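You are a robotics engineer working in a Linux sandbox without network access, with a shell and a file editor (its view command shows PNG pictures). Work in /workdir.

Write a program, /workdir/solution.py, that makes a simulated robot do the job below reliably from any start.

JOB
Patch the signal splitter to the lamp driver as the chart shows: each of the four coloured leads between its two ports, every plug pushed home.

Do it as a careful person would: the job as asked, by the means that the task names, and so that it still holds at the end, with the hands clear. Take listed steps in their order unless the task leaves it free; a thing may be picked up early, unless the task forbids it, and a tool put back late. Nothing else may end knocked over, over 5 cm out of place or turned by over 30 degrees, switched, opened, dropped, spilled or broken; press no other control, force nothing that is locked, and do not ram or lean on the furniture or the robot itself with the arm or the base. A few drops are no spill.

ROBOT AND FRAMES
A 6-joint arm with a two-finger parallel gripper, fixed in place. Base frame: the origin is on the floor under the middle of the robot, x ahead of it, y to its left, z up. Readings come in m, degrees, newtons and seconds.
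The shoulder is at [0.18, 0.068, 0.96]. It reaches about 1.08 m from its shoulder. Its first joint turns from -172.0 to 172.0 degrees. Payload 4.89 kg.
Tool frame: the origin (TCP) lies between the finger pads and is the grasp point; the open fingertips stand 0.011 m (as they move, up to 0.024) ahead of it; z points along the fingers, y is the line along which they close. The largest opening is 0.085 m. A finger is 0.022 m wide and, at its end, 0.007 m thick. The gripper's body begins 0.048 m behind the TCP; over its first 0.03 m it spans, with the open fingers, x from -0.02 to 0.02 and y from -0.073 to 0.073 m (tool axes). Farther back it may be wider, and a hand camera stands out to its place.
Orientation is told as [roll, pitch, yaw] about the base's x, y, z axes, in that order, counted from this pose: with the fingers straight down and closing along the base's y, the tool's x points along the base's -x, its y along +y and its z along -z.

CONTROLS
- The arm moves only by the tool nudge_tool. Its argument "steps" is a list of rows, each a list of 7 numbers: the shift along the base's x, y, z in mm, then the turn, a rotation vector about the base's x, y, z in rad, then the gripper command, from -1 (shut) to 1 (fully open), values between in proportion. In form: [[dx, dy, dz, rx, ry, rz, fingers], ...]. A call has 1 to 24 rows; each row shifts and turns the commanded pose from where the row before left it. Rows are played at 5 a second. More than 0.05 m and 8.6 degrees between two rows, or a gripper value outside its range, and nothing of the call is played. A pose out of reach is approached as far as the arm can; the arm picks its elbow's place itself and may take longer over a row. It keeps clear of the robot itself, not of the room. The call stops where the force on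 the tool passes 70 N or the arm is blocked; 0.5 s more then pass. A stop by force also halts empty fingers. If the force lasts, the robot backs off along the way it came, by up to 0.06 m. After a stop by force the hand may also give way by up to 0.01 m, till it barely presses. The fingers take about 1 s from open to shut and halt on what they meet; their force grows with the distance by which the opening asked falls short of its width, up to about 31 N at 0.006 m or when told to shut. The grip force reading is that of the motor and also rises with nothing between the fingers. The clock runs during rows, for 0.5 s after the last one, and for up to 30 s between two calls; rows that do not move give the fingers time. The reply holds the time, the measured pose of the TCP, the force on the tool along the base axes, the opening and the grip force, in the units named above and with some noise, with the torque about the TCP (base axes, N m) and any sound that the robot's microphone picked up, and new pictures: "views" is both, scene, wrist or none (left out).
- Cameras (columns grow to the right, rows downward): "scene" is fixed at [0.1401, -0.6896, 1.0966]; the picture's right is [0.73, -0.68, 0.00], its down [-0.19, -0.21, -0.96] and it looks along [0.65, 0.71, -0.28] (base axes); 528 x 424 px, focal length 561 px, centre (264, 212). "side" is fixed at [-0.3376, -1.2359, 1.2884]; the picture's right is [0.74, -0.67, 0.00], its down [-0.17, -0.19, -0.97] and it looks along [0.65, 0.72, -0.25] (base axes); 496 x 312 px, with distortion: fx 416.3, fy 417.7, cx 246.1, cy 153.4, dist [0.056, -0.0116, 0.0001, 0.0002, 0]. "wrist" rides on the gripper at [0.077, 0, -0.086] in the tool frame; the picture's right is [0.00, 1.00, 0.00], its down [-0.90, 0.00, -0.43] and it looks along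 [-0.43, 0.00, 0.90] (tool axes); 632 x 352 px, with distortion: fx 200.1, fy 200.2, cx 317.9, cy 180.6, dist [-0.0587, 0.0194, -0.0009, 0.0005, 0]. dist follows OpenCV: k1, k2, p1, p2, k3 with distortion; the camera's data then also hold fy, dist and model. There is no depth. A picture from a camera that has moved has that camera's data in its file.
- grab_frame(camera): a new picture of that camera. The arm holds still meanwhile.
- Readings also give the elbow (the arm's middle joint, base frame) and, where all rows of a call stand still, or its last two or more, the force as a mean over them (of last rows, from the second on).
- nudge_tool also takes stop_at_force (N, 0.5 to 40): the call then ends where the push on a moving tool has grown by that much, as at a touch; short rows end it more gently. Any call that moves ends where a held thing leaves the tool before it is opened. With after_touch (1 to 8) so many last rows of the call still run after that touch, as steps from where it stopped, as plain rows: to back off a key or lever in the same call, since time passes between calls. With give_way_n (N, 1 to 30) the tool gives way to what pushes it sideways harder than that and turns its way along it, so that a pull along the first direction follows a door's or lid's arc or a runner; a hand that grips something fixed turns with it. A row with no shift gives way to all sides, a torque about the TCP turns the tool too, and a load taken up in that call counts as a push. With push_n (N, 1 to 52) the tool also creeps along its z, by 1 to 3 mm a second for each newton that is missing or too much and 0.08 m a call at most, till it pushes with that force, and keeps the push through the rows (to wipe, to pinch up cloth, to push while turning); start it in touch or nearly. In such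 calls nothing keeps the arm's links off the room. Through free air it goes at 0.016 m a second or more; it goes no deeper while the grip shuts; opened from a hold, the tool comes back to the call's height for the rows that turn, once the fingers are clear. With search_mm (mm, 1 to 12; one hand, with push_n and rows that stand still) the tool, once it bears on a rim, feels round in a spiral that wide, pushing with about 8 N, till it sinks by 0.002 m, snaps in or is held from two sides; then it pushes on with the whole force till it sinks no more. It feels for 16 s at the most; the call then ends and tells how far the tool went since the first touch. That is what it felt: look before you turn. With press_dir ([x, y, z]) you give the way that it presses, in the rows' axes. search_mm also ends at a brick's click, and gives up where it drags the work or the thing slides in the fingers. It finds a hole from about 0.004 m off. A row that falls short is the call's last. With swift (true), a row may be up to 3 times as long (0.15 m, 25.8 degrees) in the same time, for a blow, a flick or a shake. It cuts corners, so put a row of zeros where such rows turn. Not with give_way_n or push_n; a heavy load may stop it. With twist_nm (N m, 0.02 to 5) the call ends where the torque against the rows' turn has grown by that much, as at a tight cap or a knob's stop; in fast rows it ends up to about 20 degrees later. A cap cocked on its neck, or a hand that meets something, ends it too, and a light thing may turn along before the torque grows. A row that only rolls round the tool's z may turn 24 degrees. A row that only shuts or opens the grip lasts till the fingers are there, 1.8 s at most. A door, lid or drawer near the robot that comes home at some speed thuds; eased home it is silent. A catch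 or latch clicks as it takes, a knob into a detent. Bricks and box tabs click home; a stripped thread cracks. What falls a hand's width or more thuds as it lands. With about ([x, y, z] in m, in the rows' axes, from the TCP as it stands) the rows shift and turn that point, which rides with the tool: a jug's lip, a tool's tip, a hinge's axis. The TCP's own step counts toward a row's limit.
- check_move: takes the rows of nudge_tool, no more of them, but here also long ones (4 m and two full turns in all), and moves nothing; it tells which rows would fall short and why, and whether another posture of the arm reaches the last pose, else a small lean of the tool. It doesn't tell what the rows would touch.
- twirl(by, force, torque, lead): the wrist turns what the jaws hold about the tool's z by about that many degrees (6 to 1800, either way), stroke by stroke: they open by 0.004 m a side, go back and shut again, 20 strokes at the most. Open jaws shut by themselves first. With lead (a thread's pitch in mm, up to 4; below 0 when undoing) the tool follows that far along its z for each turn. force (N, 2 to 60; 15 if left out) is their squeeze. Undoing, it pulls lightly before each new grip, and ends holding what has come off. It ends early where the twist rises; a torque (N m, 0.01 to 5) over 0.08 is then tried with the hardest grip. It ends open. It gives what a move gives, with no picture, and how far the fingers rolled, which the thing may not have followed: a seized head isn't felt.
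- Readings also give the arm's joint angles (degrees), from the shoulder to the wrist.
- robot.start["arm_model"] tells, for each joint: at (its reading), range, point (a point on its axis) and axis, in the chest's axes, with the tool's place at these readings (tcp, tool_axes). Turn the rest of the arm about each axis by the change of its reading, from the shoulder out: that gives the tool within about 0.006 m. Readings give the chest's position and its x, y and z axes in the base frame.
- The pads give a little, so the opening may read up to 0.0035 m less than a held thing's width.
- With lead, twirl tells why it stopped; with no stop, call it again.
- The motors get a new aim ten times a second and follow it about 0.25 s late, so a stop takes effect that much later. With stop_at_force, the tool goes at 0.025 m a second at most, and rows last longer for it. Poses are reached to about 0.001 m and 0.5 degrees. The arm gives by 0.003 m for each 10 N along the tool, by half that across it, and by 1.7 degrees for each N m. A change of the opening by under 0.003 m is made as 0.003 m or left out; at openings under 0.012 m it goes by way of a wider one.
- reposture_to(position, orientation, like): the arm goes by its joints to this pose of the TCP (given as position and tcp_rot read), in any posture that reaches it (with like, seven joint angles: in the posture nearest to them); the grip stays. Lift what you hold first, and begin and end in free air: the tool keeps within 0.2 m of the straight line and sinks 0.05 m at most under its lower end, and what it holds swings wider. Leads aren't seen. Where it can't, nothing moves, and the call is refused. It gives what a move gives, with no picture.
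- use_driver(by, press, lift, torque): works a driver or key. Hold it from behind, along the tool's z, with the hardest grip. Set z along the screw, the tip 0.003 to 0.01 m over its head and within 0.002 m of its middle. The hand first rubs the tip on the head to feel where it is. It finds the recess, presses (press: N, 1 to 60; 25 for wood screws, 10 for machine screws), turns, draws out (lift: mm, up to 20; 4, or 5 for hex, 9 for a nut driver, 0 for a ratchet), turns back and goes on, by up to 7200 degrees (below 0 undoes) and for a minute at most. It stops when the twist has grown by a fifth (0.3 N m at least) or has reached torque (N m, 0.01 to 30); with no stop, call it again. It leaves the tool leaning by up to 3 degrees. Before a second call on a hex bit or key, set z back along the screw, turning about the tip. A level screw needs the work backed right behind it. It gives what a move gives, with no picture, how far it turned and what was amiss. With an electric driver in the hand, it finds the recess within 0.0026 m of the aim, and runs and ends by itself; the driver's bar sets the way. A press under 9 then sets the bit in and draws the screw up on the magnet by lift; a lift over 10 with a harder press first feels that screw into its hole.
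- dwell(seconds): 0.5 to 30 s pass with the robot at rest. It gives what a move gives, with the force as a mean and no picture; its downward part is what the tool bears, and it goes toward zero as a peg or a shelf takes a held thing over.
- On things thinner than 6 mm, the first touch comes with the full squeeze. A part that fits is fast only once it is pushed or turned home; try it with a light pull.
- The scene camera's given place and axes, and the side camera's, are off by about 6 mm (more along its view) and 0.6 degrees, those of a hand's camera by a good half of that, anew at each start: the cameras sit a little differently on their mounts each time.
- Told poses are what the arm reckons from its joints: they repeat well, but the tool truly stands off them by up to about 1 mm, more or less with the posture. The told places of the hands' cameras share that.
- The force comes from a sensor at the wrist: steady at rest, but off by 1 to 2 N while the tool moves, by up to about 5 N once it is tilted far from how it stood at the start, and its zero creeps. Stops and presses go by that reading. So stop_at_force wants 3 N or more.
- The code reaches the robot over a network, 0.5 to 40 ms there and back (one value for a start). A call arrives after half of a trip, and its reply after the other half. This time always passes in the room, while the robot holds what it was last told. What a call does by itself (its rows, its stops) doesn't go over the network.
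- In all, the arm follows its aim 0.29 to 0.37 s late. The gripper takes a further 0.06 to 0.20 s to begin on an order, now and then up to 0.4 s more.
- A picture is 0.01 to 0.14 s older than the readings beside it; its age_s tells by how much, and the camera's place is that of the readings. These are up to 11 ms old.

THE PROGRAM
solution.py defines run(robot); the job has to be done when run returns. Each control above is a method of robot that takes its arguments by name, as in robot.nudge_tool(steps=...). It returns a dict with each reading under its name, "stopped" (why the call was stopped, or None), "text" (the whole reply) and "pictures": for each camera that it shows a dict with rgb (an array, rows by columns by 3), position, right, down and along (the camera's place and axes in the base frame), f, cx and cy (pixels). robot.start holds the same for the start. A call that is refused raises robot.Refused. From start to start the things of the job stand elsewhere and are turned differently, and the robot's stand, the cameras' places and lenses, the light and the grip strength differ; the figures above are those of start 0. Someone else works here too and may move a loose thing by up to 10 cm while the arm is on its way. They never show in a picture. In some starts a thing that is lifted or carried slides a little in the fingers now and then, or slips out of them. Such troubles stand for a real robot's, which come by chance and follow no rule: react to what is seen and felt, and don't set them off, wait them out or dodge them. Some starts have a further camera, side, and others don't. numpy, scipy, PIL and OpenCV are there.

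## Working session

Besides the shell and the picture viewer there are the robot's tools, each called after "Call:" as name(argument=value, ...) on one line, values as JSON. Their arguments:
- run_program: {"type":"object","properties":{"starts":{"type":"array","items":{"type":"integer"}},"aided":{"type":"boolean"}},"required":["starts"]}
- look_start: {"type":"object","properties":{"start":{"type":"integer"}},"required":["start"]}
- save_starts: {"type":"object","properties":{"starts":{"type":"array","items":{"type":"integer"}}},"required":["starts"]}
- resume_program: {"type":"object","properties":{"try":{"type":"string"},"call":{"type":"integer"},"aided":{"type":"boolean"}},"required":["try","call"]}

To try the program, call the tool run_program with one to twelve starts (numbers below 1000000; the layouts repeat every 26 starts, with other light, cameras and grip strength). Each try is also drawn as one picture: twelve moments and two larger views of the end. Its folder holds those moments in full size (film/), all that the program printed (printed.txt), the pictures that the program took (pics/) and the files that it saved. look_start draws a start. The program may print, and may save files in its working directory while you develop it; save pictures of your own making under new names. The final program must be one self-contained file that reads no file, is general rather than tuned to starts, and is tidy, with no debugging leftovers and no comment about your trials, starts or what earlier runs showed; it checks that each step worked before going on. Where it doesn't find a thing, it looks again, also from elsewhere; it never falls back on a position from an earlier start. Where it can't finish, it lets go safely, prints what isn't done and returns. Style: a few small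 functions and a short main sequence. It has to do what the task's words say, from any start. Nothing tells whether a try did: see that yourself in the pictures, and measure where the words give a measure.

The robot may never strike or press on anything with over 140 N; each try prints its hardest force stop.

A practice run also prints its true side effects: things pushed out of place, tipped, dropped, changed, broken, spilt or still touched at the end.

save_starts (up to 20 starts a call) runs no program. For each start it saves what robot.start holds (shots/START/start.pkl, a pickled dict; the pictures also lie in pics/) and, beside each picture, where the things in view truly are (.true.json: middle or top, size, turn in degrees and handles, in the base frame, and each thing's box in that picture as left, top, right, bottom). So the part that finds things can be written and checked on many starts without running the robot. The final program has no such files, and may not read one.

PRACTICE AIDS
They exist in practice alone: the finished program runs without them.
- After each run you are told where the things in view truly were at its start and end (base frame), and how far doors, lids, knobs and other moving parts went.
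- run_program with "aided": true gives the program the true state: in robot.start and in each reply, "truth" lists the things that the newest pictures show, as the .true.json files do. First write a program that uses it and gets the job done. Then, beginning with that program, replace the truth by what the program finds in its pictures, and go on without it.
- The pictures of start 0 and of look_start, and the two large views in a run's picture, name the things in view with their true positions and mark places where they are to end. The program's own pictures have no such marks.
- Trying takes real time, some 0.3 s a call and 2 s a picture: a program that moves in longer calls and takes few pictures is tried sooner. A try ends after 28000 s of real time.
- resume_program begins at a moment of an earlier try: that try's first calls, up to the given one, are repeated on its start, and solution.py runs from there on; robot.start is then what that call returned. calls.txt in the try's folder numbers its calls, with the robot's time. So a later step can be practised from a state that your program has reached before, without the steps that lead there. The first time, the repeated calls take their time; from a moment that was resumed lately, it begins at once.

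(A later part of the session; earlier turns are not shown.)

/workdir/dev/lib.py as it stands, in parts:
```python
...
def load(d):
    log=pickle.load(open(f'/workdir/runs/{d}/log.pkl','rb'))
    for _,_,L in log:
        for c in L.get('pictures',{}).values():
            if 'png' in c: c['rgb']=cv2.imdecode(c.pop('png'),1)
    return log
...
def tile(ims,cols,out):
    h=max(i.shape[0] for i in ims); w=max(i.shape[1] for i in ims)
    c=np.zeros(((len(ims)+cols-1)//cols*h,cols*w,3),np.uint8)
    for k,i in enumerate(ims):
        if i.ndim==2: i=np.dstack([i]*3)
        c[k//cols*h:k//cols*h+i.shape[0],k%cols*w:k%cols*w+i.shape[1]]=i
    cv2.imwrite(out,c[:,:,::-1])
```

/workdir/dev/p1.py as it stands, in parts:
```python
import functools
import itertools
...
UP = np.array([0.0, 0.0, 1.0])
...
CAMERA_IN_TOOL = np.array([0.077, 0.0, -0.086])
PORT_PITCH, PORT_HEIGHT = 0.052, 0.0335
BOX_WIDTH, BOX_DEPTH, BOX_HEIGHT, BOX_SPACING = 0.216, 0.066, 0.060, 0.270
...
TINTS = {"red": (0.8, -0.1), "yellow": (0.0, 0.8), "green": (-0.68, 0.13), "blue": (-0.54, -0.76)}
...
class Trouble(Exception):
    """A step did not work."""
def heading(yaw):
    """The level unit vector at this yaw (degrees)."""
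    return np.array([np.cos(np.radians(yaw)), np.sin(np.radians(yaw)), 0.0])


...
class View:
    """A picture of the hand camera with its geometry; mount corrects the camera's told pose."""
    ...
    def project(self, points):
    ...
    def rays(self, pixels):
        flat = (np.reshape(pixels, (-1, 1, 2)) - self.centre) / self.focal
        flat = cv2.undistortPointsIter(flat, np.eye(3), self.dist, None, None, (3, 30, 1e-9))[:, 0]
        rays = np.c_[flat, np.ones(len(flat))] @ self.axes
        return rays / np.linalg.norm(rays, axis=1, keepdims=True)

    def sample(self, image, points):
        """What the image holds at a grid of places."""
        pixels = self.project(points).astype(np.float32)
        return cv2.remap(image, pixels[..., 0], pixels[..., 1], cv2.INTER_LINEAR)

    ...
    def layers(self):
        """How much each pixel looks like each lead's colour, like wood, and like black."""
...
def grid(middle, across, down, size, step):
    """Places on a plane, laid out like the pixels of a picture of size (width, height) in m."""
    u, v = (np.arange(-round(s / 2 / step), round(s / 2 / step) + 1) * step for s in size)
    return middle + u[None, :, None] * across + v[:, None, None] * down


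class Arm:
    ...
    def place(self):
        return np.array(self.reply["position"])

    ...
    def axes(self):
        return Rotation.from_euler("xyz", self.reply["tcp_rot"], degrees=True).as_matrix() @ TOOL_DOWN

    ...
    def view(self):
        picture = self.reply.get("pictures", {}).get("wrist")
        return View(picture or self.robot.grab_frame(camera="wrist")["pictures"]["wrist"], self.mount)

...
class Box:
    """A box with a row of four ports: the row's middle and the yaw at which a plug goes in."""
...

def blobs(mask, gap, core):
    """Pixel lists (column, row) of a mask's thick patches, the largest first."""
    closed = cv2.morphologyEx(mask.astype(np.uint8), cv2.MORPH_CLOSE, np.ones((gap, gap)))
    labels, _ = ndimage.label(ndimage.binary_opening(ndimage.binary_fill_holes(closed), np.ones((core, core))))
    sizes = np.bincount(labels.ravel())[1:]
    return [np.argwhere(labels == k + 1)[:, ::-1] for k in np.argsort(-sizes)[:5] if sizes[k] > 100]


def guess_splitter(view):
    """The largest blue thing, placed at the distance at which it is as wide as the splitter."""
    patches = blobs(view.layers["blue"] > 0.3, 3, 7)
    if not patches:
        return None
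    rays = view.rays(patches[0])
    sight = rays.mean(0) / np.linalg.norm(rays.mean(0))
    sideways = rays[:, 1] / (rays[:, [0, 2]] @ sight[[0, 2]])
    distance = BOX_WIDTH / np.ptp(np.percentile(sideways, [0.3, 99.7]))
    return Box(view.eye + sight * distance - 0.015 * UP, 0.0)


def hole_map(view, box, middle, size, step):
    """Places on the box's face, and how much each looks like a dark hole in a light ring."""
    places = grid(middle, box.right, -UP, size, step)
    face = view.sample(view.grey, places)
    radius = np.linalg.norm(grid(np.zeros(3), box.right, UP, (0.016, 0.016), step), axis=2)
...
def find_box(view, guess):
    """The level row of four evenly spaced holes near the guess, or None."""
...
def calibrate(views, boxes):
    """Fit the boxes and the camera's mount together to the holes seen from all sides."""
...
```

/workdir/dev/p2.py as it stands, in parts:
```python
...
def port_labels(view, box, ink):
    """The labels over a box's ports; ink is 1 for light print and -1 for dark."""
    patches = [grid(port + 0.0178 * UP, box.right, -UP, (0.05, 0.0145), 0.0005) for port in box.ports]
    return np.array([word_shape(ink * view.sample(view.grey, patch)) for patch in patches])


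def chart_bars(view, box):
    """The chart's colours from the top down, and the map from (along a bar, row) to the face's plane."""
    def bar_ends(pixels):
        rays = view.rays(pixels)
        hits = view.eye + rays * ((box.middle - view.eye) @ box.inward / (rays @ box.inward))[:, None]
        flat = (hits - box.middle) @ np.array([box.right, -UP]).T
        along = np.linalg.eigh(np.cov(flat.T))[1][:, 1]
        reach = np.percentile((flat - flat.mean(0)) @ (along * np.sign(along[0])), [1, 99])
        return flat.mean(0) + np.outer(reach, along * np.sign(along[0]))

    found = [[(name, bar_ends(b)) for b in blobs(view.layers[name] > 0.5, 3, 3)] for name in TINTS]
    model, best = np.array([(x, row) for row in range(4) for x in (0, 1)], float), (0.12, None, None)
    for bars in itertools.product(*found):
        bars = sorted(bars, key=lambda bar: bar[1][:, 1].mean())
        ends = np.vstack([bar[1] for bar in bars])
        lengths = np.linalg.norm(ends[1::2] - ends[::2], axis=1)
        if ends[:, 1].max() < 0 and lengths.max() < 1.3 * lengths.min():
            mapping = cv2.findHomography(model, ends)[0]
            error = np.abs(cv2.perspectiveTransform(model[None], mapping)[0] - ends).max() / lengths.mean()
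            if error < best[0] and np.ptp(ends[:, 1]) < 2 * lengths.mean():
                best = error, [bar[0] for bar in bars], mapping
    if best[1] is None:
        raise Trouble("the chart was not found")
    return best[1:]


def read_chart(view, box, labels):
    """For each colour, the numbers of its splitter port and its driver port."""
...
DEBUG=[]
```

```bash
cd /workdir && cat dev/log.py dev/lib.py dev/mont.py m.py solution.py | head -400; ls runs
```

```text
# ---- development only
import pickle, time
class Logged:
    def __init__(s, robot):
        s.r = robot; s.start = robot.start; s.Refused = robot.Refused; s.log = [('start', {}, robot.start)]; s.out = open('trace.txt', 'w'); s.n = 0
    def __getattr__(s, name):
        def call(**k):
            L = getattr(s.r, name)(**k); s.n += 1
            s.log.append((name, k, L))
            st = np.array(k['steps']) if 'steps' in k else None
            print(s.n, name[:5], '' if st is None else f"{len(st)} {np.round(st[:, :3].sum(0), 1)} g{st[-1, 6]:.2f}", {a: b for a, b in k.items() if a != 'steps'}, '->', *[L.get(x) for x in ('t', 'position', 'tcp_rot', 'ft_force', 'moment', 'grip_width', 'gripper_force')], L.get('heard', ''), (L.get('stopped') or '')[:60], file=s.out, flush=True)
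            return L
        return call
    def note(s, *a): print('   #', *a, file=s.out, flush=True)
    def save(s):
        for _, _, L in s.log:
            for c in L.get('pictures', {}).values():
                c['png'] = cv2.imencode('.png', c.pop('rgb'))[1]
        pickle.dump(s.log, open('log.pkl', 'wb'))
import pickle, cv2, numpy as np
def load(d):
    log=pickle.load(open(f'/workdir/runs/{d}/log.pkl','rb'))
    for _,_,L in log:
        for c in L.get('pictures',{}).values():
            if 'png' in c: c['rgb']=cv2.imdecode(c.pop('png'),1)
    return log
def pics(log,cam='wrist'):
    return [(i,L) for i,(_,_,L) in enumerate(log) if cam in L.get('pictures',{})]
def tile(ims,cols,out):
    h=max(i.shape[0] for i in ims); w=max(i.shape[1] for i in ims)
    c=np.zeros(((len(ims)+cols-1)//cols*h,cols*w,3),np.uint8)
    for k,i in enumerate(ims):
        if i.ndim==2: i=np.dstack([i]*3)
        c[k//cols*h:k//cols*h+i.shape[0],k%cols*w:k%cols*w+i.shape[1]]=i
    cv2.imwrite(out,c[:,:,::-1])
import sys, cv2, numpy as np
out=sys.argv[1]; cols=int(sys.argv[2]); sc=float(sys.argv[3])
ims=[]
for f in sys.argv[4:]:
    im=cv2.resize(cv2.imread(f),None,fx=sc,fy=sc,interpolation=cv2.INTER_CUBIC if sc>1 else cv2.INTER_AREA)
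    cv2.putText(im,'/'.join(f.split('/')[-3:]),(5,15),0,.5,(0,255,255),1); ims.append(im)
h=max(i.shape[0] for i in ims); w=max(i.shape[1] for i in ims)
rows=(len(ims)+cols-1)//cols
c=np.zeros((rows*h,cols*w,3),np.uint8)
for k,i in enumerate(ims): c[k//cols*h:k//cols*h+i.shape[0],k%cols*w:k%cols*w+i.shape[1]]=i
cv2.imwrite(out,c)
import sys; sys.path.insert(0,'dev')
from lib import *
exec(open('dev/p1.py').read()+open('dev/p2.py').read())
np.set_printoptions(precision=3,suppress=True,linewidth=200)
ims=[]
for s in range(12):
    log=load(f'007_start{s}')
    V=[View(L['pictures']['wrist']) for _,_,L in log]
    print(s,guess_splitter(V[1]).middle,guess_splitter(V[2]).middle,end=' ')
    if len(log)<10: print(); continue
    g=guess_splitter(V[3]); sp=find_box(V[3],g); d=find_box(V[4],Box(sp.middle+sp.right*BOX_SPACING,sp.yaw))
    boxes,mount=calibrate(V[3:13],[sp,d]); V=[View(v.picture,mount) for v in V]
    print(g.middle,boxes[0].middle)
    lab=[port_labels(V[10],boxes[0],1),port_labels(V[5],boxes[1],-1)]
    try: print(read_chart(V[13],boxes[0],lab),[x[:2] for x in DEBUG[-2:]])
    except Trouble as e: print(e,[x[:2] for x in DEBUG[-2:]])
    im=np.hstack([np.vstack([w.reshape(16,60) for w in ws]) for x in DEBUG[-2:] for ws in x[2:]])
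    ims.append(cv2.resize(np.clip(im*1500+100,0,255).astype(np.uint8),None,fx=2,fy=2))
    print('   chart',[ (np.array(t['centre'])-boxes[0].middle,t['yaw']) for L in log for t in L[2].get('truth',[]) if 'chart' in t['name']][:1])
tile(ims,2,'v/a.png')
import itertools

import cv2
import numpy as np
from scipy import ndimage
from scipy.optimize import least_squares, linear_sum_assignment
from scipy.spatial.transform import Rotation

UP = np.array([0.0, 0.0, 1.0])
TOOL_DOWN = np.diag([-1.0, 1.0, -1.0])
CAMERA_IN_TOOL = np.array([0.077, 0.0, -0.086])
PORT_PITCH, PORT_HEIGHT, BOX_SPACING = 0.052, 0.0335, 0.272


class Trouble(Exception):
    """A step did not work."""


def heading(yaw):
    """The level unit vector at this yaw (degrees)."""
    return np.array([np.cos(np.radians(yaw)), np.sin(np.radians(yaw)), 0.0])


def yaw_of(vector):
    return np.degrees(np.arctan2(vector[1], vector[0]))


def attitude(yaw, lean=0.0, roll=0.0):
    """Tool axes facing yaw; lean swings the fingers ahead, roll swings them to the left."""
    return Rotation.from_euler("xyz", [roll, -lean, yaw], degrees=True).as_matrix() @ TOOL_DOWN


class View:
    """A picture of the hand camera with its geometry; mount corrects the camera's told pose."""

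    def __init__(self, picture, mount=np.zeros(6)):
        self.picture, self.rgb = picture, picture["rgb"]
        told = np.array([picture["right"], picture["down"], picture["along"]])
        self.axes = Rotation.from_rotvec(mount[3:]).as_matrix() @ told
        self.eye = np.array(picture["position"]) + mount[:3] @ told
        self.focal = np.array([picture["f"], picture.get("fy", picture["f"])])
        self.centre = np.array([picture["cx"], picture["cy"]])
        self.dist = np.array(picture.get("dist", np.zeros(5)), float)

    def project(self, points):
        q = (np.asarray(points) - self.eye) @ self.axes.T
        depth = np.maximum(q[..., 2], 1e-3)
        x, y = q[..., 0] / depth, q[..., 1] / depth
        k1, k2, p1, p2, k3 = self.dist
        r = np.minimum(x * x + y * y, 9.0)
        s = 1 + r * (k1 + r * (k2 + r * k3))
        bent = [x * s + 2 * p1 * x * y + p2 * (r + 2 * x * x), y * s + p1 * (r + 2 * y * y) + 2 * p2 * x * y]
        return np.stack(bent, -1) * self.focal + self.centre

    def rays(self, pixels):
        flat = (np.reshape(pixels, (-1, 1, 2)) - self.centre) / self.focal
        flat = cv2.undistortPointsIter(flat, np.eye(3), self.dist, None, None, (3, 30, 1e-9))[:, 0]
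        rays = np.c_[flat, np.ones(len(flat))] @ self.axes
        return rays / np.linalg.norm(rays, axis=1, keepdims=True)

    def sample(self, image, points):
        """What the image holds at a grid of places."""
        pixels = self.project(points).astype(np.float32)
        return cv2.remap(image, pixels[..., 0], pixels[..., 1], cv2.INTER_LINEAR)

    def grey(self):
        return self.rgb.astype(np.float32).mean(2)


def grid(middle, across, down, size, step):
    """Places on a plane, laid out like the pixels of a picture of size (width, height) in m."""
    u, v = (np.arange(-round(s / 2 / step), round(s / 2 / step) + 1) * step for s in size)
    return middle + u[None, :, None] * across + v[:, None, None] * down


class Arm:
    """Moves to absolute poses and keeps the latest readings."""

    def __init__(self, robot):
        self.robot, self.reply = robot, robot.start
        self.grip, self.mount = 1.0, np.zeros(6)

    @property
    def place(self):
        return np.array(self.reply["position"])

    @property
    def axes(self):
        return Rotation.from_euler("xyz", self.reply["tcp_rot"], degrees=True).as_matrix() @ TOOL_DOWN

    def play(self, rows, **options):
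        """Play rows of shift (m) and turn (rad); false if they were stopped."""
        steps = [[*(1000 * float(v) for v in r[:3]), *map(float, r[3:]), self.grip] for r in rows]
        while steps:
            now, steps = steps[:24], steps[24:]
            extra = {k: v for k, v in options.items() if k != "views" or not steps}
            self.reply = self.robot.nudge_tool(steps=now, **extra)
            if self.reply["stopped"]:
                return False
        return True

    def move(self, place, axes=None, step=0.04, rest=0, **options):
        turn = np.zeros(3) if axes is None else Rotation.from_matrix(axes @ self.axes.T).as_rotvec()
        shift = np.asarray(place) - self.place
        count = int(max(np.linalg.norm(shift) / step, np.linalg.norm(turn) / 0.14)) + 1
        return self.play([np.r_[shift, turn] / count] * count + [np.zeros(6)] * rest, **options)

    def view(self):
        picture = self.reply.get("pictures", {}).get("wrist")
        return View(picture or self.robot.grab_frame(camera="wrist")["pictures"]["wrist"], self.mount)

    def look(self, target, distance, yaw, slope):
        """A picture of the target, taken facing yaw and slope degrees off straight down."""
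        axes = attitude(yaw, slope - 12)
        sight = heading(yaw) * np.sin(np.radians(slope)) - UP * np.cos(np.radians(slope))
        self.move(target - distance * sight - axes @ CAMERA_IN_TOOL, axes, rest=2, views="wrist")
        return self.view()


class Box:
    """A box with a row of four ports: the row's middle and the yaw at which a plug goes in."""

    def __init__(self, middle, yaw):
        self.middle, self.yaw = np.array(middle), yaw
        self.inward, self.right = heading(yaw), heading(yaw - 90)
        self.ports = self.middle + np.outer(np.arange(4) - 1.5, self.right) * PORT_PITCH


def blue_box_ray(view):
    """The line of sight to the largest blue thing."""
    r, g, b = cv2.GaussianBlur(view.rgb, (0, 0), 1).astype(float).transpose(2, 0, 1)
    blue = ndimage.binary_opening((b > 1.45 * r + 5) & (b > 1.15 * g + 5), np.ones((4, 4)))
    labels, count = ndimage.label(ndimage.binary_closing(blue, np.ones((5, 5))))
    sizes = np.bincount(labels.ravel())[1:]
    if not count or sizes.max() < 400:
        return None
    return view.rays(np.argwhere(labels == sizes.argmax() + 1).mean(0)[::-1])[0]


def meeting_point(eyes, rays):
    """The point nearest to all lines of sight, and its distance from the farthest one."""
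    across = [np.eye(3) - np.outer(ray, ray) for ray in rays]
    point = np.linalg.solve(sum(across), sum(a @ eye for a, eye in zip(across, eyes)))
    return point, max(np.linalg.norm(a @ (point - eye)) for a, eye in zip(across, eyes))


def hole_map(view, box, middle, size, step):
    """Places on the box's face, and how much each looks like a dark hole in a light ring."""
    places = grid(middle, box.right, -UP, size, step)
    face = view.sample(view.grey(), places)
    radius = np.linalg.norm(grid(np.zeros(3), box.right, UP, (0.016, 0.016), step), axis=2)
    pattern = np.clip((radius - 0.0025) / 0.0025, 0, 1).astype(np.float32)
    score = cv2.matchTemplate(face, pattern, cv2.TM_CCOEFF_NORMED, mask=(radius <= 0.008).astype(np.float32))
    rim = len(pattern) // 2
    return places[rim:-rim, rim:-rim], np.nan_to_num(score, nan=0, posinf=0, neginf=0)


def find_box(view, guess):
    """The level row of four evenly spaced holes near the guess, or None."""
    places, score = hole_map(view, guess, guess.middle, (0.32, 0.16), 0.001)
    peaks = (score == ndimage.maximum_filter(score, 9)) & (score > 0.5)
    order = np.argsort(-score[peaks])[:40]
    rays, scores = places[peaks][order] - view.eye, score[peaks][order]
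    level, best = rays / -rays[:, 2:], (2.6, None)
    for i, j in itertools.permutations(range(len(level)), 2):
        span = level[j] - level[i]
        if span @ guess.right < 0.9 * np.linalg.norm(span):
            continue
        spots = view.eye + level * 3 * PORT_PITCH / np.linalg.norm(span)
        box = Box((spots[i] + spots[j]) / 2, yaw_of(span) + 90)
        gaps = np.linalg.norm(spots[None] - box.ports[:, None], axis=2)
        total = scores[gaps.argmin(1)].sum()
        if gaps.min(1).max() < 0.004 and np.linalg.norm(box.middle - guess.middle) < 0.09 and total > best[0]:
            best = total, box
    return best[1]


def hole_pixel(view, box, port):
    """Where exactly a port shows in the picture, or None if it doesn't."""
    places, score = hole_map(view, box, port, (0.03, 0.03), 0.0005)
    i, j = np.unravel_index(score.argmax(), score.shape)
    if score[i, j] < 0.75 or not (0 < i < len(score) - 1 and 0 < j < len(score) - 1):
        return None
    weights = np.maximum(score - score[i, j] + 0.15, 0)
    return view.project(np.tensordot(weights, places, 2) / weights.sum())


def calibrate(views, boxes):
    """Fit the boxes and the camera's mount together to the holes seen from all sides."""
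    def unpack(x):
        return [Box(x[k:k + 3], x[k + 3]) for k in (6, 10)]

    def misfit(x):
        fitted, posed = unpack(x), [View(view.picture, x[:6]) for view in views]
        errors = [(posed[v].project(fitted[b].ports[k]) - pixel) / 0.25 for v, b, k, pixel in seen]
        return np.r_[np.ravel(errors), x[:3] / 0.003, x[3:6] / 0.006]

    x = np.r_[np.zeros(6), boxes[0].middle, boxes[0].yaw, boxes[1].middle, boxes[1].yaw]
    for _ in range(3):
        seen = [(v, b, k, hole_pixel(View(view.picture, x[:6]), box, box.ports[k]))
                for v, view in enumerate(views) for b, box in enumerate(unpack(x)) for k in range(4)]
        seen = [s for s in seen if s[3] is not None]
        if min(sum(s[1] == b for s in seen) for b in (0, 1)) < 8:
            raise Trouble("the ports were not seen well enough")
        x = least_squares(misfit, x, loss="soft_l1", x_scale=np.r_[[0.001] * 9, 1, [0.001] * 3, 1]).x
    return unpack(x), x[:6]


# ---- development only
import pickle, time
class Logged:
    def __init__(s, robot):
        s.r = robot; s.start = robot.start; s.Refused = robot.Refused; s.log = [('start', {}, robot.start)]; s.out = open('trace.txt', 'w'); s.n = 0
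    def __getattr__(s, name):
        def call(**k):
            L = getattr(s.r, name)(**k); s.n += 1
            s.log.append((name, k, L))
            st = np.array(k['steps']) if 'steps' in k else None
            print(s.n, name[:5], '' if st is None else f"{len(st)} {np.round(st[:, :3].sum(0), 1)} g{st[-1, 6]:.2f}", {a: b for a, b in k.items() if a != 'steps'}, '->', *[L.get(x) for x in ('t', 'position', 'tcp_rot', 'ft_force', 'moment', 'grip_width', 'gripper_force')], L.get('heard', ''), (L.get('stopped') or '')[:60], file=s.out, flush=True)
            return L
        return call
    def note(s, *a): print('   #', *a, file=s.out, flush=True)
    def save(s):
        for _, _, L in s.log:
            for c in L.get('pictures', {}).values():
                c['png'] = cv2.imencode('.png', c.pop('rgb'))[1]
        pickle.dump(s.log, open('log.pkl', 'wb'))
def run(robot):
    robot=Logged(robot)
    try:
        arm=Arm(robot)
        vs=[]
        for y in (0.1,-0.1):
            arm.move([.55,y,1.02],attitude(0,35),rest=1,views='wrist'); vs.append(arm.view())
        p,e=meeting_point([v.eye for v in vs],[blue_box_ray(v) for v in vs]); print(p,e)
        g=Box(p-[.02,0,.015],0)
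        v=arm.look(g.middle,.25,0,58); s=find_box(v,g); print(s.middle,s.yaw); views=[v]
        g=Box(s.middle+s.right*BOX_SPACING,s.yaw)
        v=arm.look(g.middle,.25,s.yaw,58); d=find_box(v,g); print(d.middle,d.yaw); views.append(v)
        mid=(s.middle+d.middle)/2
        for t,dist,yaw,slope in [(d.middle,.2,0,70),(d.middle,.24,40,50),(d.middle,.24,-40,50),(s.middle,.24,-40,50),(s.middle,.24,40,50),(s.middle,.2,0,70)]:
            views.append(arm.look(t,dist,s.yaw+yaw,slope))
        for b in (s,d):
            arm.move(b.middle-b.inward*.07+UP*.06,attitude(b.yaw,0),rest=2,views='wrist'); views.append(arm.view())
        boxes,mount=calibrate(views,[s,d]); print([(b.middle,b.yaw) for b in boxes],mount)
        arm.mount=mount
        arm.move(mid-s.inward*.2+UP*.3,attitude(s.yaw,55),rest=2,views='wrist')
        for y in (-.25,0,.25):
            arm.look(mid-s.inward*.13+s.right*y,.36,s.yaw,15)
    finally: robot.save()
003_start0
004_start0
005_start0
006_start0
007_start0
007_start1
007_start10
007_start11
007_start2
007_start3
007_start4
007_start5
007_start6
007_start7
007_start8
007_start9
```

```bash
cd /workdir && cat > m.py <<'EOF'
import sys; sys.path.insert(0,'dev')
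from lib import *
exec(open('dev/p1.py').read()+open('dev/p2.py').read())
np.set_printoptions(precision=3,suppress=True,linewidth=200)
ims=[]
def paint(v):
    L=v.layers
    o=np.zeros_like(v.rgb,dtype=np.float32)
    for n,c in dict(red=(255,0,0),yellow=(255,255,0),green=(0,255,0),blue=(0,80,255),black=(255,0,255)).items():
        o+=L[n][...,None]*np.array(c)
    o+=L['wood'][...,None]*50
    return np.clip(o,0,255).astype(np.uint8)
for s,i in [(1,13),(1,2),(0,1),(3,15)]:
    log=load(f'007_start{s}')
    v=View(log[i][2]['pictures']['wrist'])
    ims+= [v.rgb,paint(v)]
tile(ims,2,'v/a.png')
EOF
python3 m.py
```

```text
(no output)
```

View /workdir/v/a.png

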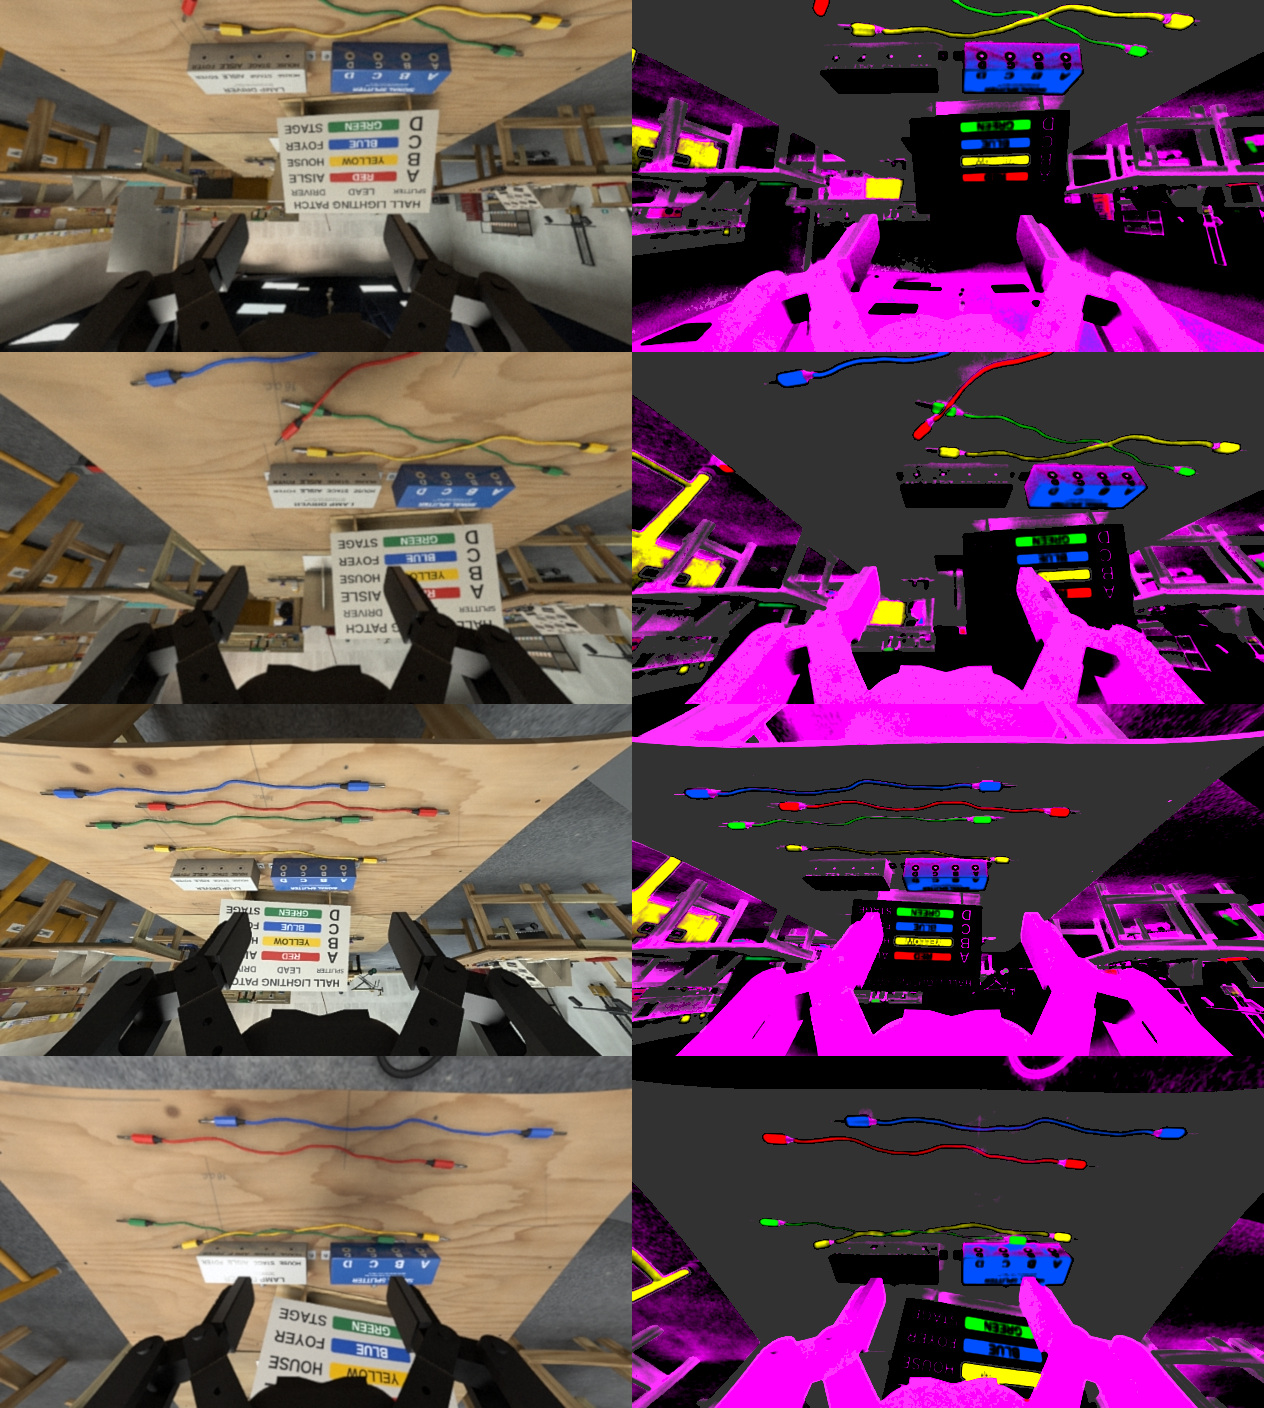

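```bash
cd /workdir && python3 - <<'EOF'
import re
s=open('dev/p1.py').read()
a=s.index('def blobs'); b=s.index('def hole_map')
s=s[:a]+'''def blobs(mask, gap, core):
    """Pixel lists (column, row) of a mask's thick patches, the largest first."""
    closed = cv2.morphologyEx(mask.astype(np.uint8), cv2.MORPH_CLOSE, np.ones(gap))
    labels, _ = ndimage.label(ndimage.binary_opening(closed, np.ones((core, core))))
    sizes = np.bincount(labels.ravel())[1:]
    return [np.argwhere(labels == k + 1)[:, ::-1] for k in np.argsort(-sizes)[:5] if sizes[k] > 100]


def guess_splitter(views):
    """Where the lines of sight to the largest blue thing meet."""
    patches = [blobs(view.layers["blue"] > 0.25, (5, 5), 7) for view in views]
    if not all(patches):
        raise Trouble("the splitter is not in view")
    sights = [view.rays(found[0].mean(0))[0] for view, found in zip(views, patches)]
    across = [np.eye(3) - np.outer(sight, sight) for sight in sights]
    point = np.linalg.solve(sum(across), sum(a @ view.eye for a, view in zip(across, views)))
    distance = np.linalg.norm(point - views[0].eye)
    width = np.ptp(patches[0][0][:, 0]) * distance / views[0].focal[0]
    if np.linalg.norm(across[0] @ (point - views[0].eye)) > 0.02 or not 0.8 < width / BOX_WIDTH < 1.7:
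        raise Trouble("the splitter was not found")
    return Box(point - (0.02, 0, 0.015), 0.0)


'''+s[b:]
open('dev/p1.py','w').write(s)
s=open('dev/p2.py').read()
s=s.replace("blobs(view.layers[name] > 0.5, 3, 3)","blobs(view.layers[name] > 0.3, (1, 27), 3)")
open('dev/p2.py','w').write(s)
EOF
cat > m.py <<'EOF'
import sys; sys.path.insert(0,'dev')
from lib import *
exec(open('dev/p1.py').read()+open('dev/p2.py').read())
np.set_printoptions(precision=3,suppress=True,linewidth=200)
ims=[]
for s in range(12):
    log=load(f'007_start{s}')
    V=[View(L['pictures']['wrist']) for _,_,L in log]
    try: g=guess_splitter(V[1:3])
    except Trouble as e: print(s,e); continue
    print(s,g.middle,end=' ')
    if len(log)<10: print(); continue
    sp=find_box(V[3],g); d=find_box(V[4],Box(sp.middle+sp.right*BOX_SPACING,sp.yaw))
    boxes,mount=calibrate(V[3:13],[sp,d]); V=[View(v.picture,mount) for v in V]
    print(boxes[0].middle,end=' ')
    lab=[port_labels(V[10],boxes[0],1),port_labels(V[5],boxes[1],-1)]
    try: print(read_chart(V[13],boxes[0],lab),[x[:2] for x in DEBUG[-2:]])
    except Trouble as e: print(e,[x[:2] for x in DEBUG[-2:]])
    im=np.hstack([np.vstack([w.reshape(16,60) for w in ws]) for x in DEBUG[-2:] for ws in x[2:]])
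    ims.append(cv2.resize(np.clip(im*1500+100,0,255).astype(np.uint8),None,fx=2,fy=2))
tile(ims,2,'v/a.png')
print(log[14][2]['truth'][:3])
EOF
python3 m.py | sed 's/np.float32//g'
```

```text
0 [0.888 0.092 0.741] 
1 [0.742 0.186 0.744] [0.72  0.185 0.753] {'red': (0, 2), 'yellow': (1, 0), 'blue': (2, 3), 'green': (3, 1)} [((3.48), (0.34)), ((3.66), (1.3))]
2 [0.782 0.168 0.804] 
3 [0.833 0.035 0.752] [0.82  0.034 0.754] {'red': (0, 2), 'yellow': (1, 0), 'blue': (2, 3), 'green': (3, 1)} [((3.67), (0.47)), ((3.78), (1.18))]
4 [0.888 0.031 0.746] [0.869 0.036 0.753] {'red': (0, 2), 'yellow': (1, 0), 'blue': (2, 3), 'green': (3, 1)} [((3.79), (0.52)), ((3.8), (1.27))]
5 [ 0.724 -0.014  0.751] [ 0.719 -0.015  0.754] {'red': (0, 2), 'yellow': (1, 0), 'blue': (2, 3), 'green': (3, 1)} [((3.81), (0.51)), ((3.66), (1.27))]
6 [0.888 0.133 0.738] 
7 the splitter was not found
8 [0.885 0.176 0.752] [0.87  0.184 0.753] {'red': (0, 2), 'yellow': (1, 0), 'blue': (2, 3), 'green': (3, 1)} [((3.8), (0.41)), ((3.63), (1.31))]
9 [0.834 0.132 0.749] [0.819 0.136 0.754] {'red': (0, 2), 'yellow': (1, 0), 'blue': (2, 3), 'green': (3, 1)} [((3.63), (0.46)), ((3.69), (1.33))]
10 [0.74  0.038 0.744] [0.719 0.036 0.754] {'red': (0, 2), 'yellow': (1, 0), 'blue': (2, 3), 'green': (3, 1)} [((3.72), (0.43)), ((3.56), (1.17))]
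11 [0.888 0.134 0.743] [0.869 0.134 0.754] {'red': (0, 2), 'yellow': (1, 0), 'blue': (2, 3), 'green': (3, 1)} [((3.67), (0.6)), ((3.63), (1.21))]
[{'name': 'blue patch lead', 'centre': [0.651, 0.059, 0.723], 'corners': [[0.652, -0.178, 0.728], [0.651, 0.296, 0.728], [0.651, 0.296, 0.728], [0.652, -0.178, 0.728]], 'top_z': 0.728}, {'name': 'blue plug', 'centre': [0.651, 0.334, 0.728], 'size': [0.016, 0.016, 0.08], 'yaw': 0.0, 'tilt': 90, 'foot_top_z': [0.719, 0.736]}, {'name': 'blue plug', 'centre': [0.652, -0.216, 0.728], 'size': [0.016, 0.016, 0.08], 'yaw': 180.0, 'tilt': 90, 'foot_top_z': [0.719, 0.736]}]
```

View /workdir/v/a.png

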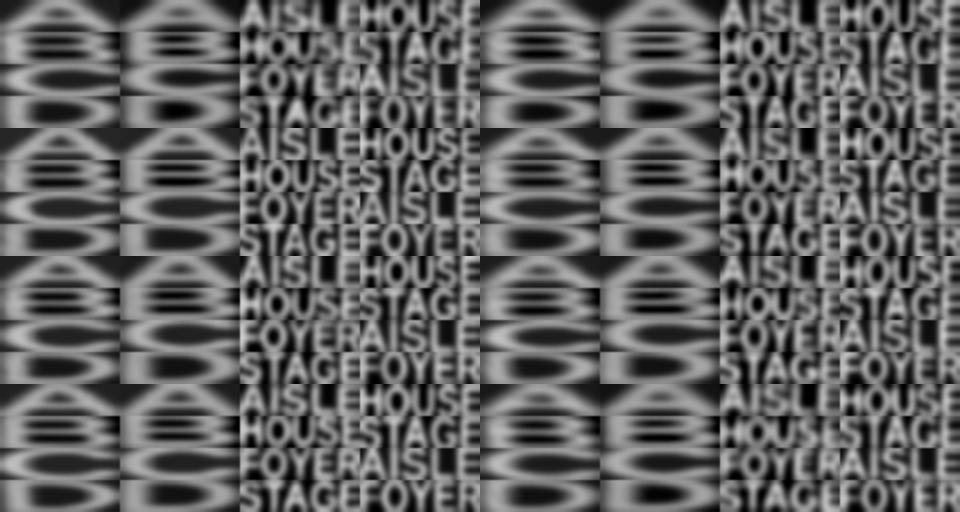

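```bash
cd /workdir && cat > m.py <<'EOF'
import sys; sys.path.insert(0,'dev')
from lib import *
exec(open('dev/p1.py').read()+open('dev/p2.py').read())
ims=[]
for s,i in [(2,1),(2,2),(7,1),(7,2)]:
    log=load(f'007_start{s}')
    v=View(log[i][2]['pictures']['wrist'])
    o=(v.layers['blue']*255).astype(np.uint8); o=np.dstack([o]*3)
    b=blobs(v.layers['blue']>.25,(5,5),7)
    if b: o[b[0][:,1],b[0][:,0],0]=255
    ims+= [v.rgb,o]
tile(ims,2,'v/a.png')
EOF
python3 m.py
```

```text
(no output)
```

View /workdir/v/a.png

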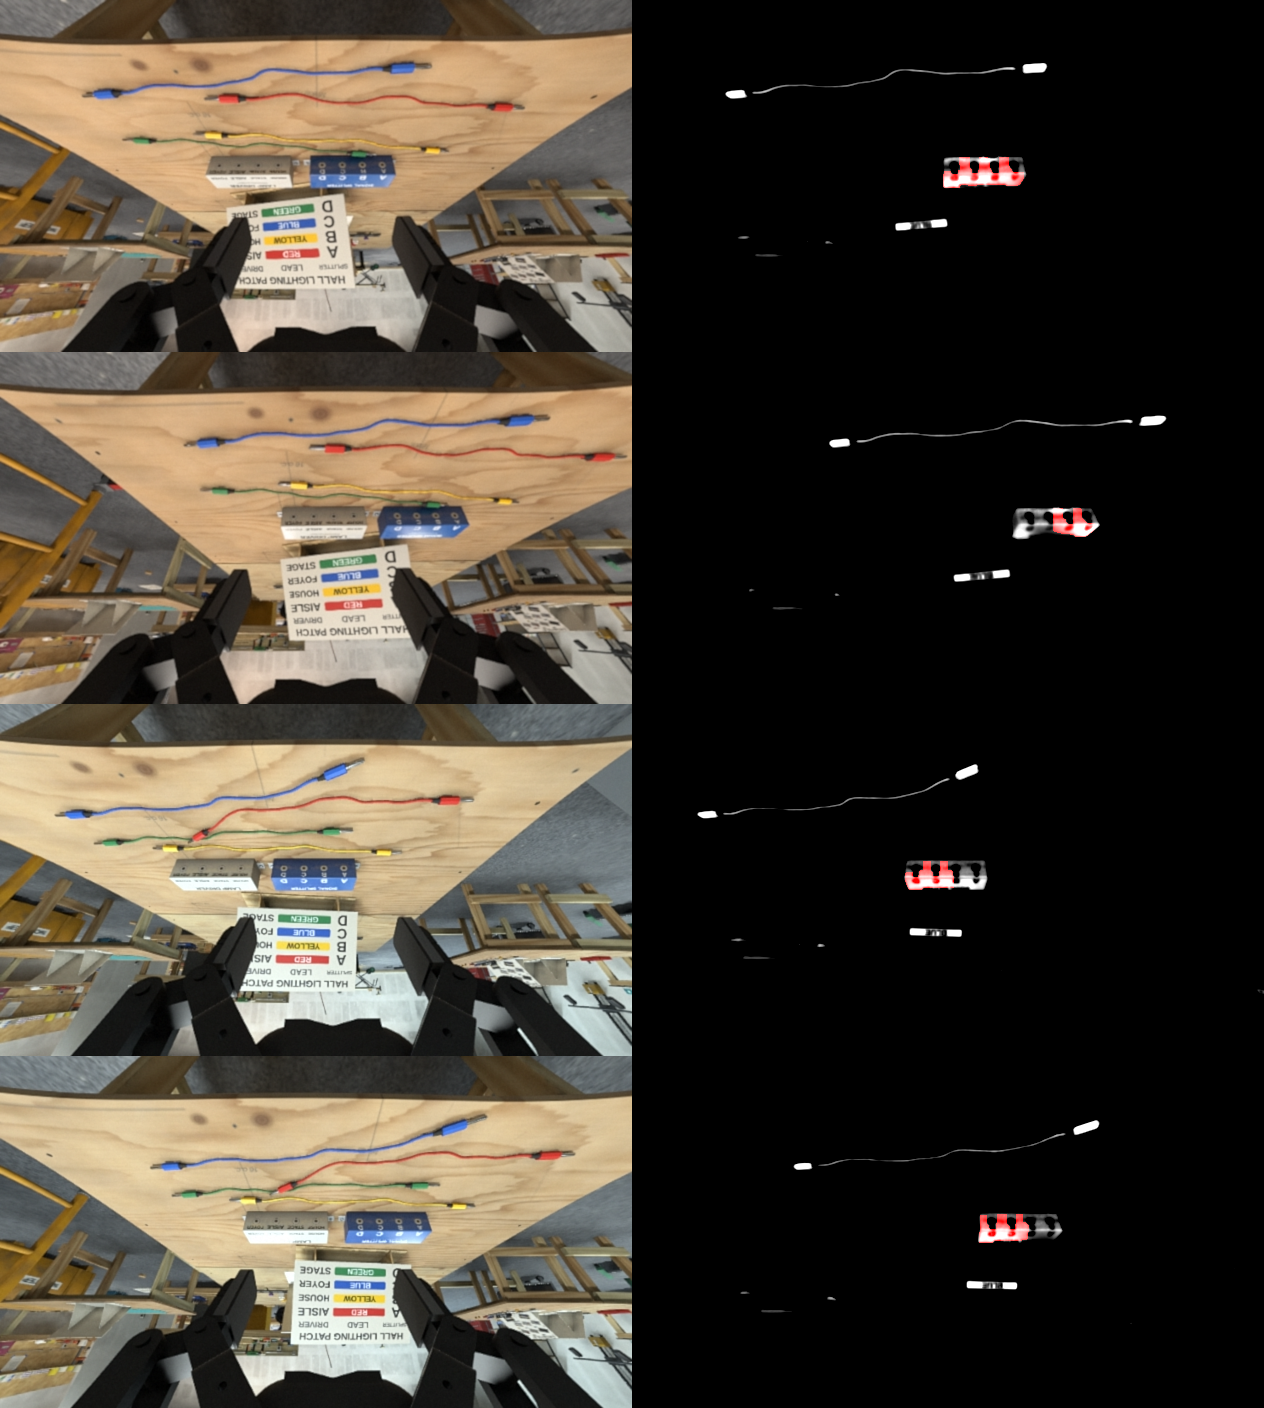

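```bash
cd /workdir && sed -i 's/blobs(view.layers\["blue"\] > 0.25, (5, 5), 7)/blobs(view.layers["blue"] > 0.15, (5, 21), 11)/' dev/p1.py && cat > dev/p3.py <<'EOF'


class Solid:
    """An upright block on the bench: the middle of its foot, its yaw, and its length, width and height."""

    def __init__(self, foot, yaw, size):
        self.foot, self.size = foot, np.array(size)
        self.axes = np.array([heading(yaw), heading(yaw + 90), UP])
        self.corners = foot + np.array([*itertools.product((-0.5, 0.5), (-0.5, 0.5), (0, 1))]) * size @ self.axes

    def gap(self, points):
        """How far points are from it, seen from above."""
        outside = np.abs((points - self.foot) @ self.axes[:2].T) - self.size[:2] / 2
        return np.linalg.norm(np.maximum(outside, 0), axis=-1)


class Bench:
    """The two boxes, the top they stand on, and the plugs that sit in them by (colour, box number)."""

    def __init__(self, boxes):
        self.boxes, self.seated = boxes, {}
        self.middle = (boxes[0].middle + boxes[1].middle) / 2 - PORT_HEIGHT * UP
        self.yaw = (boxes[0].yaw + boxes[1].yaw) / 2
        self.inward, self.right = heading(self.yaw), heading(self.yaw - 90)

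    def raised(self, place, height):
        """The place at this height over the bench."""
        return np.r_[place[:2], self.middle[2] + height]

    def solids(self):
        cases = [Solid(self.raised(box.middle + box.inward * BOX_DEPTH / 2, 0), box.yaw,
                       (BOX_DEPTH, BOX_WIDTH, BOX_HEIGHT)) for box in self.boxes]
        return cases + [Solid(self.raised(port - self.inward * 0.025, 0), self.yaw, (0.05, 0.018, 0.042))
                        for port in self.seated.values()]


@functools.cache
def plug_patterns(step):
    """For each yaw: where a plug shows its colour, where black, and where the bench shows round it."""
    places, patterns = grid(np.zeros(3), heading(0), heading(90), (0.096, 0.096), step), []
    for yaw in range(0, 360, round(step * 5000)):
        along, across = places @ heading(yaw), np.abs(places @ heading(yaw + 90))

        def patch(back, front, half):
            inside = np.minimum(np.minimum(along - back, front - along), half - across)
            return np.clip(0.5 + inside / step, 0, 1).astype(np.float32)

        barrel = patch(-0.019, 0.019, 0.008)
        halo = patch(-0.029, 0.029, 0.014) - barrel
        collar = patch(-0.031, -0.02, 0.0045) - patch(0.02, 0.031, 0.0045)
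        cord = patch(-0.045, -0.033, 0.005) - patch(0.033, 0.045, 0.005)
        colour = barrel / barrel.sum() - halo / halo.sum() + 0.4 * cord / np.abs(cord).sum()
        patterns.append((yaw, colour, 0.3 * collar / np.abs(collar).sum()))
    return patterns


Plug = collections.namedtuple("Plug", "score place yaw")


class Plan:
    """A picture redrawn as a map of what lies on the bench."""

    def __init__(self, view, bench, middle, size, step):
        self.places = grid(bench.raised(middle, PLUG_RADIUS), heading(0), heading(90), size, step)
        self.step, seen = step, np.ones_like(view.grey)
        for solid in bench.solids()[:2]:
            cv2.fillConvexPoly(seen, cv2.convexHull(view.project(solid.corners).round().astype(np.int32)), 0)
        for port in bench.seated.values():
            outline = Solid(port - bench.inward * 0.019 - 0.009 * UP, bench.yaw, (0.042, 0.02, 0.018)).corners
            cv2.fillConvexPoly(seen, cv2.convexHull(view.project(outline).round().astype(np.int32)), 0)
        self.layers = {name: view.sample(layer * seen, self.places) for name, layer in view.layers.items()}

    def plugs(self, colour):
        """The likeliest loose plugs of a colour, the best first."""
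        best, yaws = np.zeros_like(self.layers[colour]), np.zeros_like(self.layers[colour])
        for yaw, coloured, black in plug_patterns(self.step):
            score = cv2.filter2D(self.layers[colour], -1, coloured) + cv2.filter2D(self.layers["black"], -1, black)
            yaws[score > best], best = yaw, np.maximum(best, score)
        peaks = (best == ndimage.maximum_filter(best, round(0.024 / self.step))) & (best > 0.3)
        peaks &= cv2.blur(self.layers["wood"], (round(0.08 / self.step),) * 2) > 0.1
        return sorted(map(Plug, best[peaks], self.places[peaks], yaws[peaks]), key=lambda plug: -plug.score)
EOF
sed -i 's/^import functools/import collections\nimport functools/; s/^PORT_PITCH, PORT_HEIGHT = 0.052, 0.0335/PORT_PITCH, PORT_HEIGHT = 0.052, 0.0335\nPLUG_RADIUS, BARREL_LENGTH, PIN_LENGTH = 0.008, 0.038, 0.030/' dev/p1.py
cat > m.py <<'EOF'
import sys,time; sys.path.insert(0,'dev')
from lib import *
exec(open('dev/p1.py').read()+open('dev/p2.py').read()+open('dev/p3.py').read())
np.set_printoptions(precision=3,suppress=True,linewidth=200)
ims=[]
for s in range(12):
    log=load(f'007_start{s}')
    V=[View(L['pictures']['wrist']) for _,_,L in log]
    try: g=guess_splitter(V[1:3])
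    except Trouble as e: print(s,e); continue
    print(s,g.middle)
    if len(log)<10: continue
    sp=find_box(V[3],g); d=find_box(V[4],Box(sp.middle+sp.right*BOX_SPACING,sp.yaw))
    boxes,mount=calibrate(V[3:13],[sp,d]); V=[View(v.picture,mount) for v in V]
    B=Bench(boxes)
    T={}
    for i in (14,15,16):
        for t in log[i][2]['truth']:
            if t['name'].endswith('plug'): T[(t['name'].split()[0],round(t['centre'][1],1))]=(np.array(t['centre'])-.009*heading(t['yaw']+90),t['yaw']+90)
    t0=time.time()
    for i in (14,16):
        P=Plan(V[i],B,B.middle-B.inward*.13,(.56,1.3),.002)
        out=''
        for c in TINTS:
            for p in P.plugs(c)[:4]:
                e=min((np.linalg.norm((q-p.place)[:2]),(p.yaw-y+180)%360-180) for (cc,_),(q,y) in T.items() if cc==c)
                out+=f' {c[0]}:{p.score:.2f}/{e[0]*1000:.0f}/{e[1]:.0f}'
        print('  ',out)
print(time.time()-t0)
EOF
python3 m.py
```

```text
0 [0.876 0.088 0.741]
1 [0.736 0.186 0.739]
    r:0.87/9/5 r:0.72/2/-4 r:0.43/40/-165 r:0.34/50/176 y:0.97/1/0 y:0.88/3/7 y:0.47/49/-180 y:0.42/47/177 g:0.87/2/2 g:0.62/6/4 g:0.38/46/174 g:0.34/33/-6 b:0.70/1/-1 b:0.39/52/179
    r:0.93/2/-5 r:0.41/48/175 r:0.37/48/176 r:0.33/3/-4 y:0.91/1/-3 y:0.89/4/0 y:0.40/47/-180 y:0.40/49/177 g:0.86/6/2 g:0.55/1/4 g:0.43/23/-6 g:0.43/26/174 b:0.93/4/-1 b:0.81/3/3 b:0.45/48/179 b:0.33/47/173
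2 [0.87  0.186 0.741]
3 [0.832 0.035 0.745]
    r:0.60/2/-6 r:0.35/45/174 r:0.33/50/174 y:0.87/2/-2 y:0.77/9/-3 y:0.37/51/178 y:0.35/123/177 g:0.89/9/5 g:0.80/2/4 g:0.37/42/175 g:0.33/51/174 b:0.92/7/1 b:0.89/1/1 b:0.49/390/-9 b:0.39/49/171
    r:0.90/2/4 r:0.83/2/4 r:0.43/48/174 r:0.38/49/174 y:0.92/2/-2 y:0.39/51/178 y:0.38/3/-3 y:0.37/123/177 g:0.93/2/4 g:0.84/3/5 g:0.43/50/174 g:0.36/46/175 b:0.92/1/1 b:0.38/49/-169
4 [0.878 0.033 0.744]
    r:0.99/4/1 r:0.98/2/1 r:0.47/46/171 r:0.47/48/171 y:0.98/1/-6 y:0.87/2/4 y:0.49/49/174 y:0.39/48/174 g:0.95/6/1 g:0.80/2/1 g:0.49/46/171 g:0.35/49/171 b:0.80/2/3 b:0.39/49/173
    r:1.01/0/1 r:0.49/52/-179 r:0.32/46/171 y:0.91/2/-6 y:0.89/4/-6 y:0.45/50/174 y:0.44/47/174 g:0.94/0/1 g:0.93/6/1 g:0.48/50/-179 g:0.43/45/171 b:0.94/6/3 b:0.86/0/3 b:0.49/45/173 b:0.41/50/173
5 [ 0.719 -0.014  0.748]
    r:0.95/4/-2 r:0.77/2/-2 r:0.49/47/178 r:0.41/49/178 y:0.96/2/-3 y:0.94/3/3 y:0.46/48/173 y:0.44/50/177 g:0.92/1/-3 g:0.90/5/4 g:0.44/46/174 g:0.39/49/177 b:0.94/5/1 b:0.89/1/-2 b:0.44/45/171 b:0.42/48/178
    r:1.01/6/-2 r:0.99/2/-2 r:0.54/47/178 r:0.48/51/178 y:0.93/6/-3 y:0.93/2/3 y:0.47/48/177 y:0.41/52/-177 g:0.90/2/4 g:0.89/4/-3 g:0.41/47/177 g:0.40/50/174 b:0.92/1/1 b:0.53/5/-2 b:0.43/44/178 b:0.39/51/171
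6 [0.868 0.133 0.743]
7 [0.88  0.087 0.738]
8 [0.878 0.177 0.749]
    r:0.70/1/2 r:0.64/5/2 r:0.49/41/172 r:0.40/51/172 y:0.94/2/1 y:0.88/7/1 y:0.44/50/171 y:0.39/43/171 g:0.94/9/4 g:0.77/2/-6 g:0.45/42/174 g:0.37/50/174 b:0.76/2/0 b:0.41/52/-180
    r:0.98/3/2 r:0.94/2/2 r:0.48/47/172 r:0.45/49/172 y:0.96/1/1 y:0.92/2/1 y:0.45/48/-179 y:0.40/50/171 g:0.90/3/4 g:0.90/2/4 g:0.40/48/174 g:0.38/48/174 b:0.96/2/0 b:0.81/4/0 b:0.47/50/-180 b:0.36/46/-180
9 [0.824 0.133 0.749]
    r:0.94/6/-5 r:0.90/2/-1 r:0.50/46/175 r:0.42/48/179 y:0.91/2/-3 y:0.79/4/4 y:0.42/49/177 y:0.39/48/174 g:0.87/1/-5 g:0.49/1/7 g:0.40/45/177 g:0.38/50/175 b:0.72/1/-4 b:0.35/50/176
    r:0.87/1/-5 r:0.50/50/175 r:0.50/4/-1 r:0.46/44/179 y:0.90/5/-3 y:0.87/2/4 y:0.39/50/174 y:0.38/47/177 g:0.93/5/-5 g:0.87/2/-3 g:0.40/49/177 g:0.38/46/175 b:0.92/5/-4 b:0.85/1/1 b:0.44/46/176 b:0.32/48/-179
10 [0.738 0.034 0.736]
    r:0.97/1/2 r:0.95/3/2 r:0.47/49/172 r:0.45/49/172 y:0.83/2/1 y:0.79/1/-3 y:0.44/49/177 y:0.34/48/171 g:0.92/2/-6 g:0.90/6/-4 g:0.42/46/176 g:0.36/48/174 b:0.95/3/1 b:0.87/2/1 b:0.47/48/171 b:0.45/48/-179
    r:1.00/1/2 r:0.50/49/172 y:0.87/3/-3 y:0.80/1/1 y:0.47/47/177 y:0.39/50/-179 g:0.94/1/-4 g:0.89/5/-6 g:0.39/50/176 g:0.39/46/174 b:0.89/3/1 b:0.42/50/171
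11 [0.871 0.135 0.747]
    r:0.96/1/-3 r:0.93/8/-3 r:0.48/44/177 r:0.44/51/177 y:0.99/2/-6 y:0.84/7/-3 y:0.49/52/174 y:0.43/45/177 g:0.86/8/0 g:0.68/0/-6 g:0.38/44/-180 g:0.36/52/174 b:0.91/6/0 b:0.88/2/0 b:0.42/44/-180 b:0.41/50/-180
    r:0.99/2/-3 r:0.50/48/177 y:1.02/1/-3 y:0.92/3/-6 y:0.60/51/177 y:0.44/48/174 g:0.94/4/-6 g:0.84/3/0 g:0.41/47/174 g:0.35/48/-180 b:0.92/1/0 b:0.43/50/-180
5.491464614868164
```

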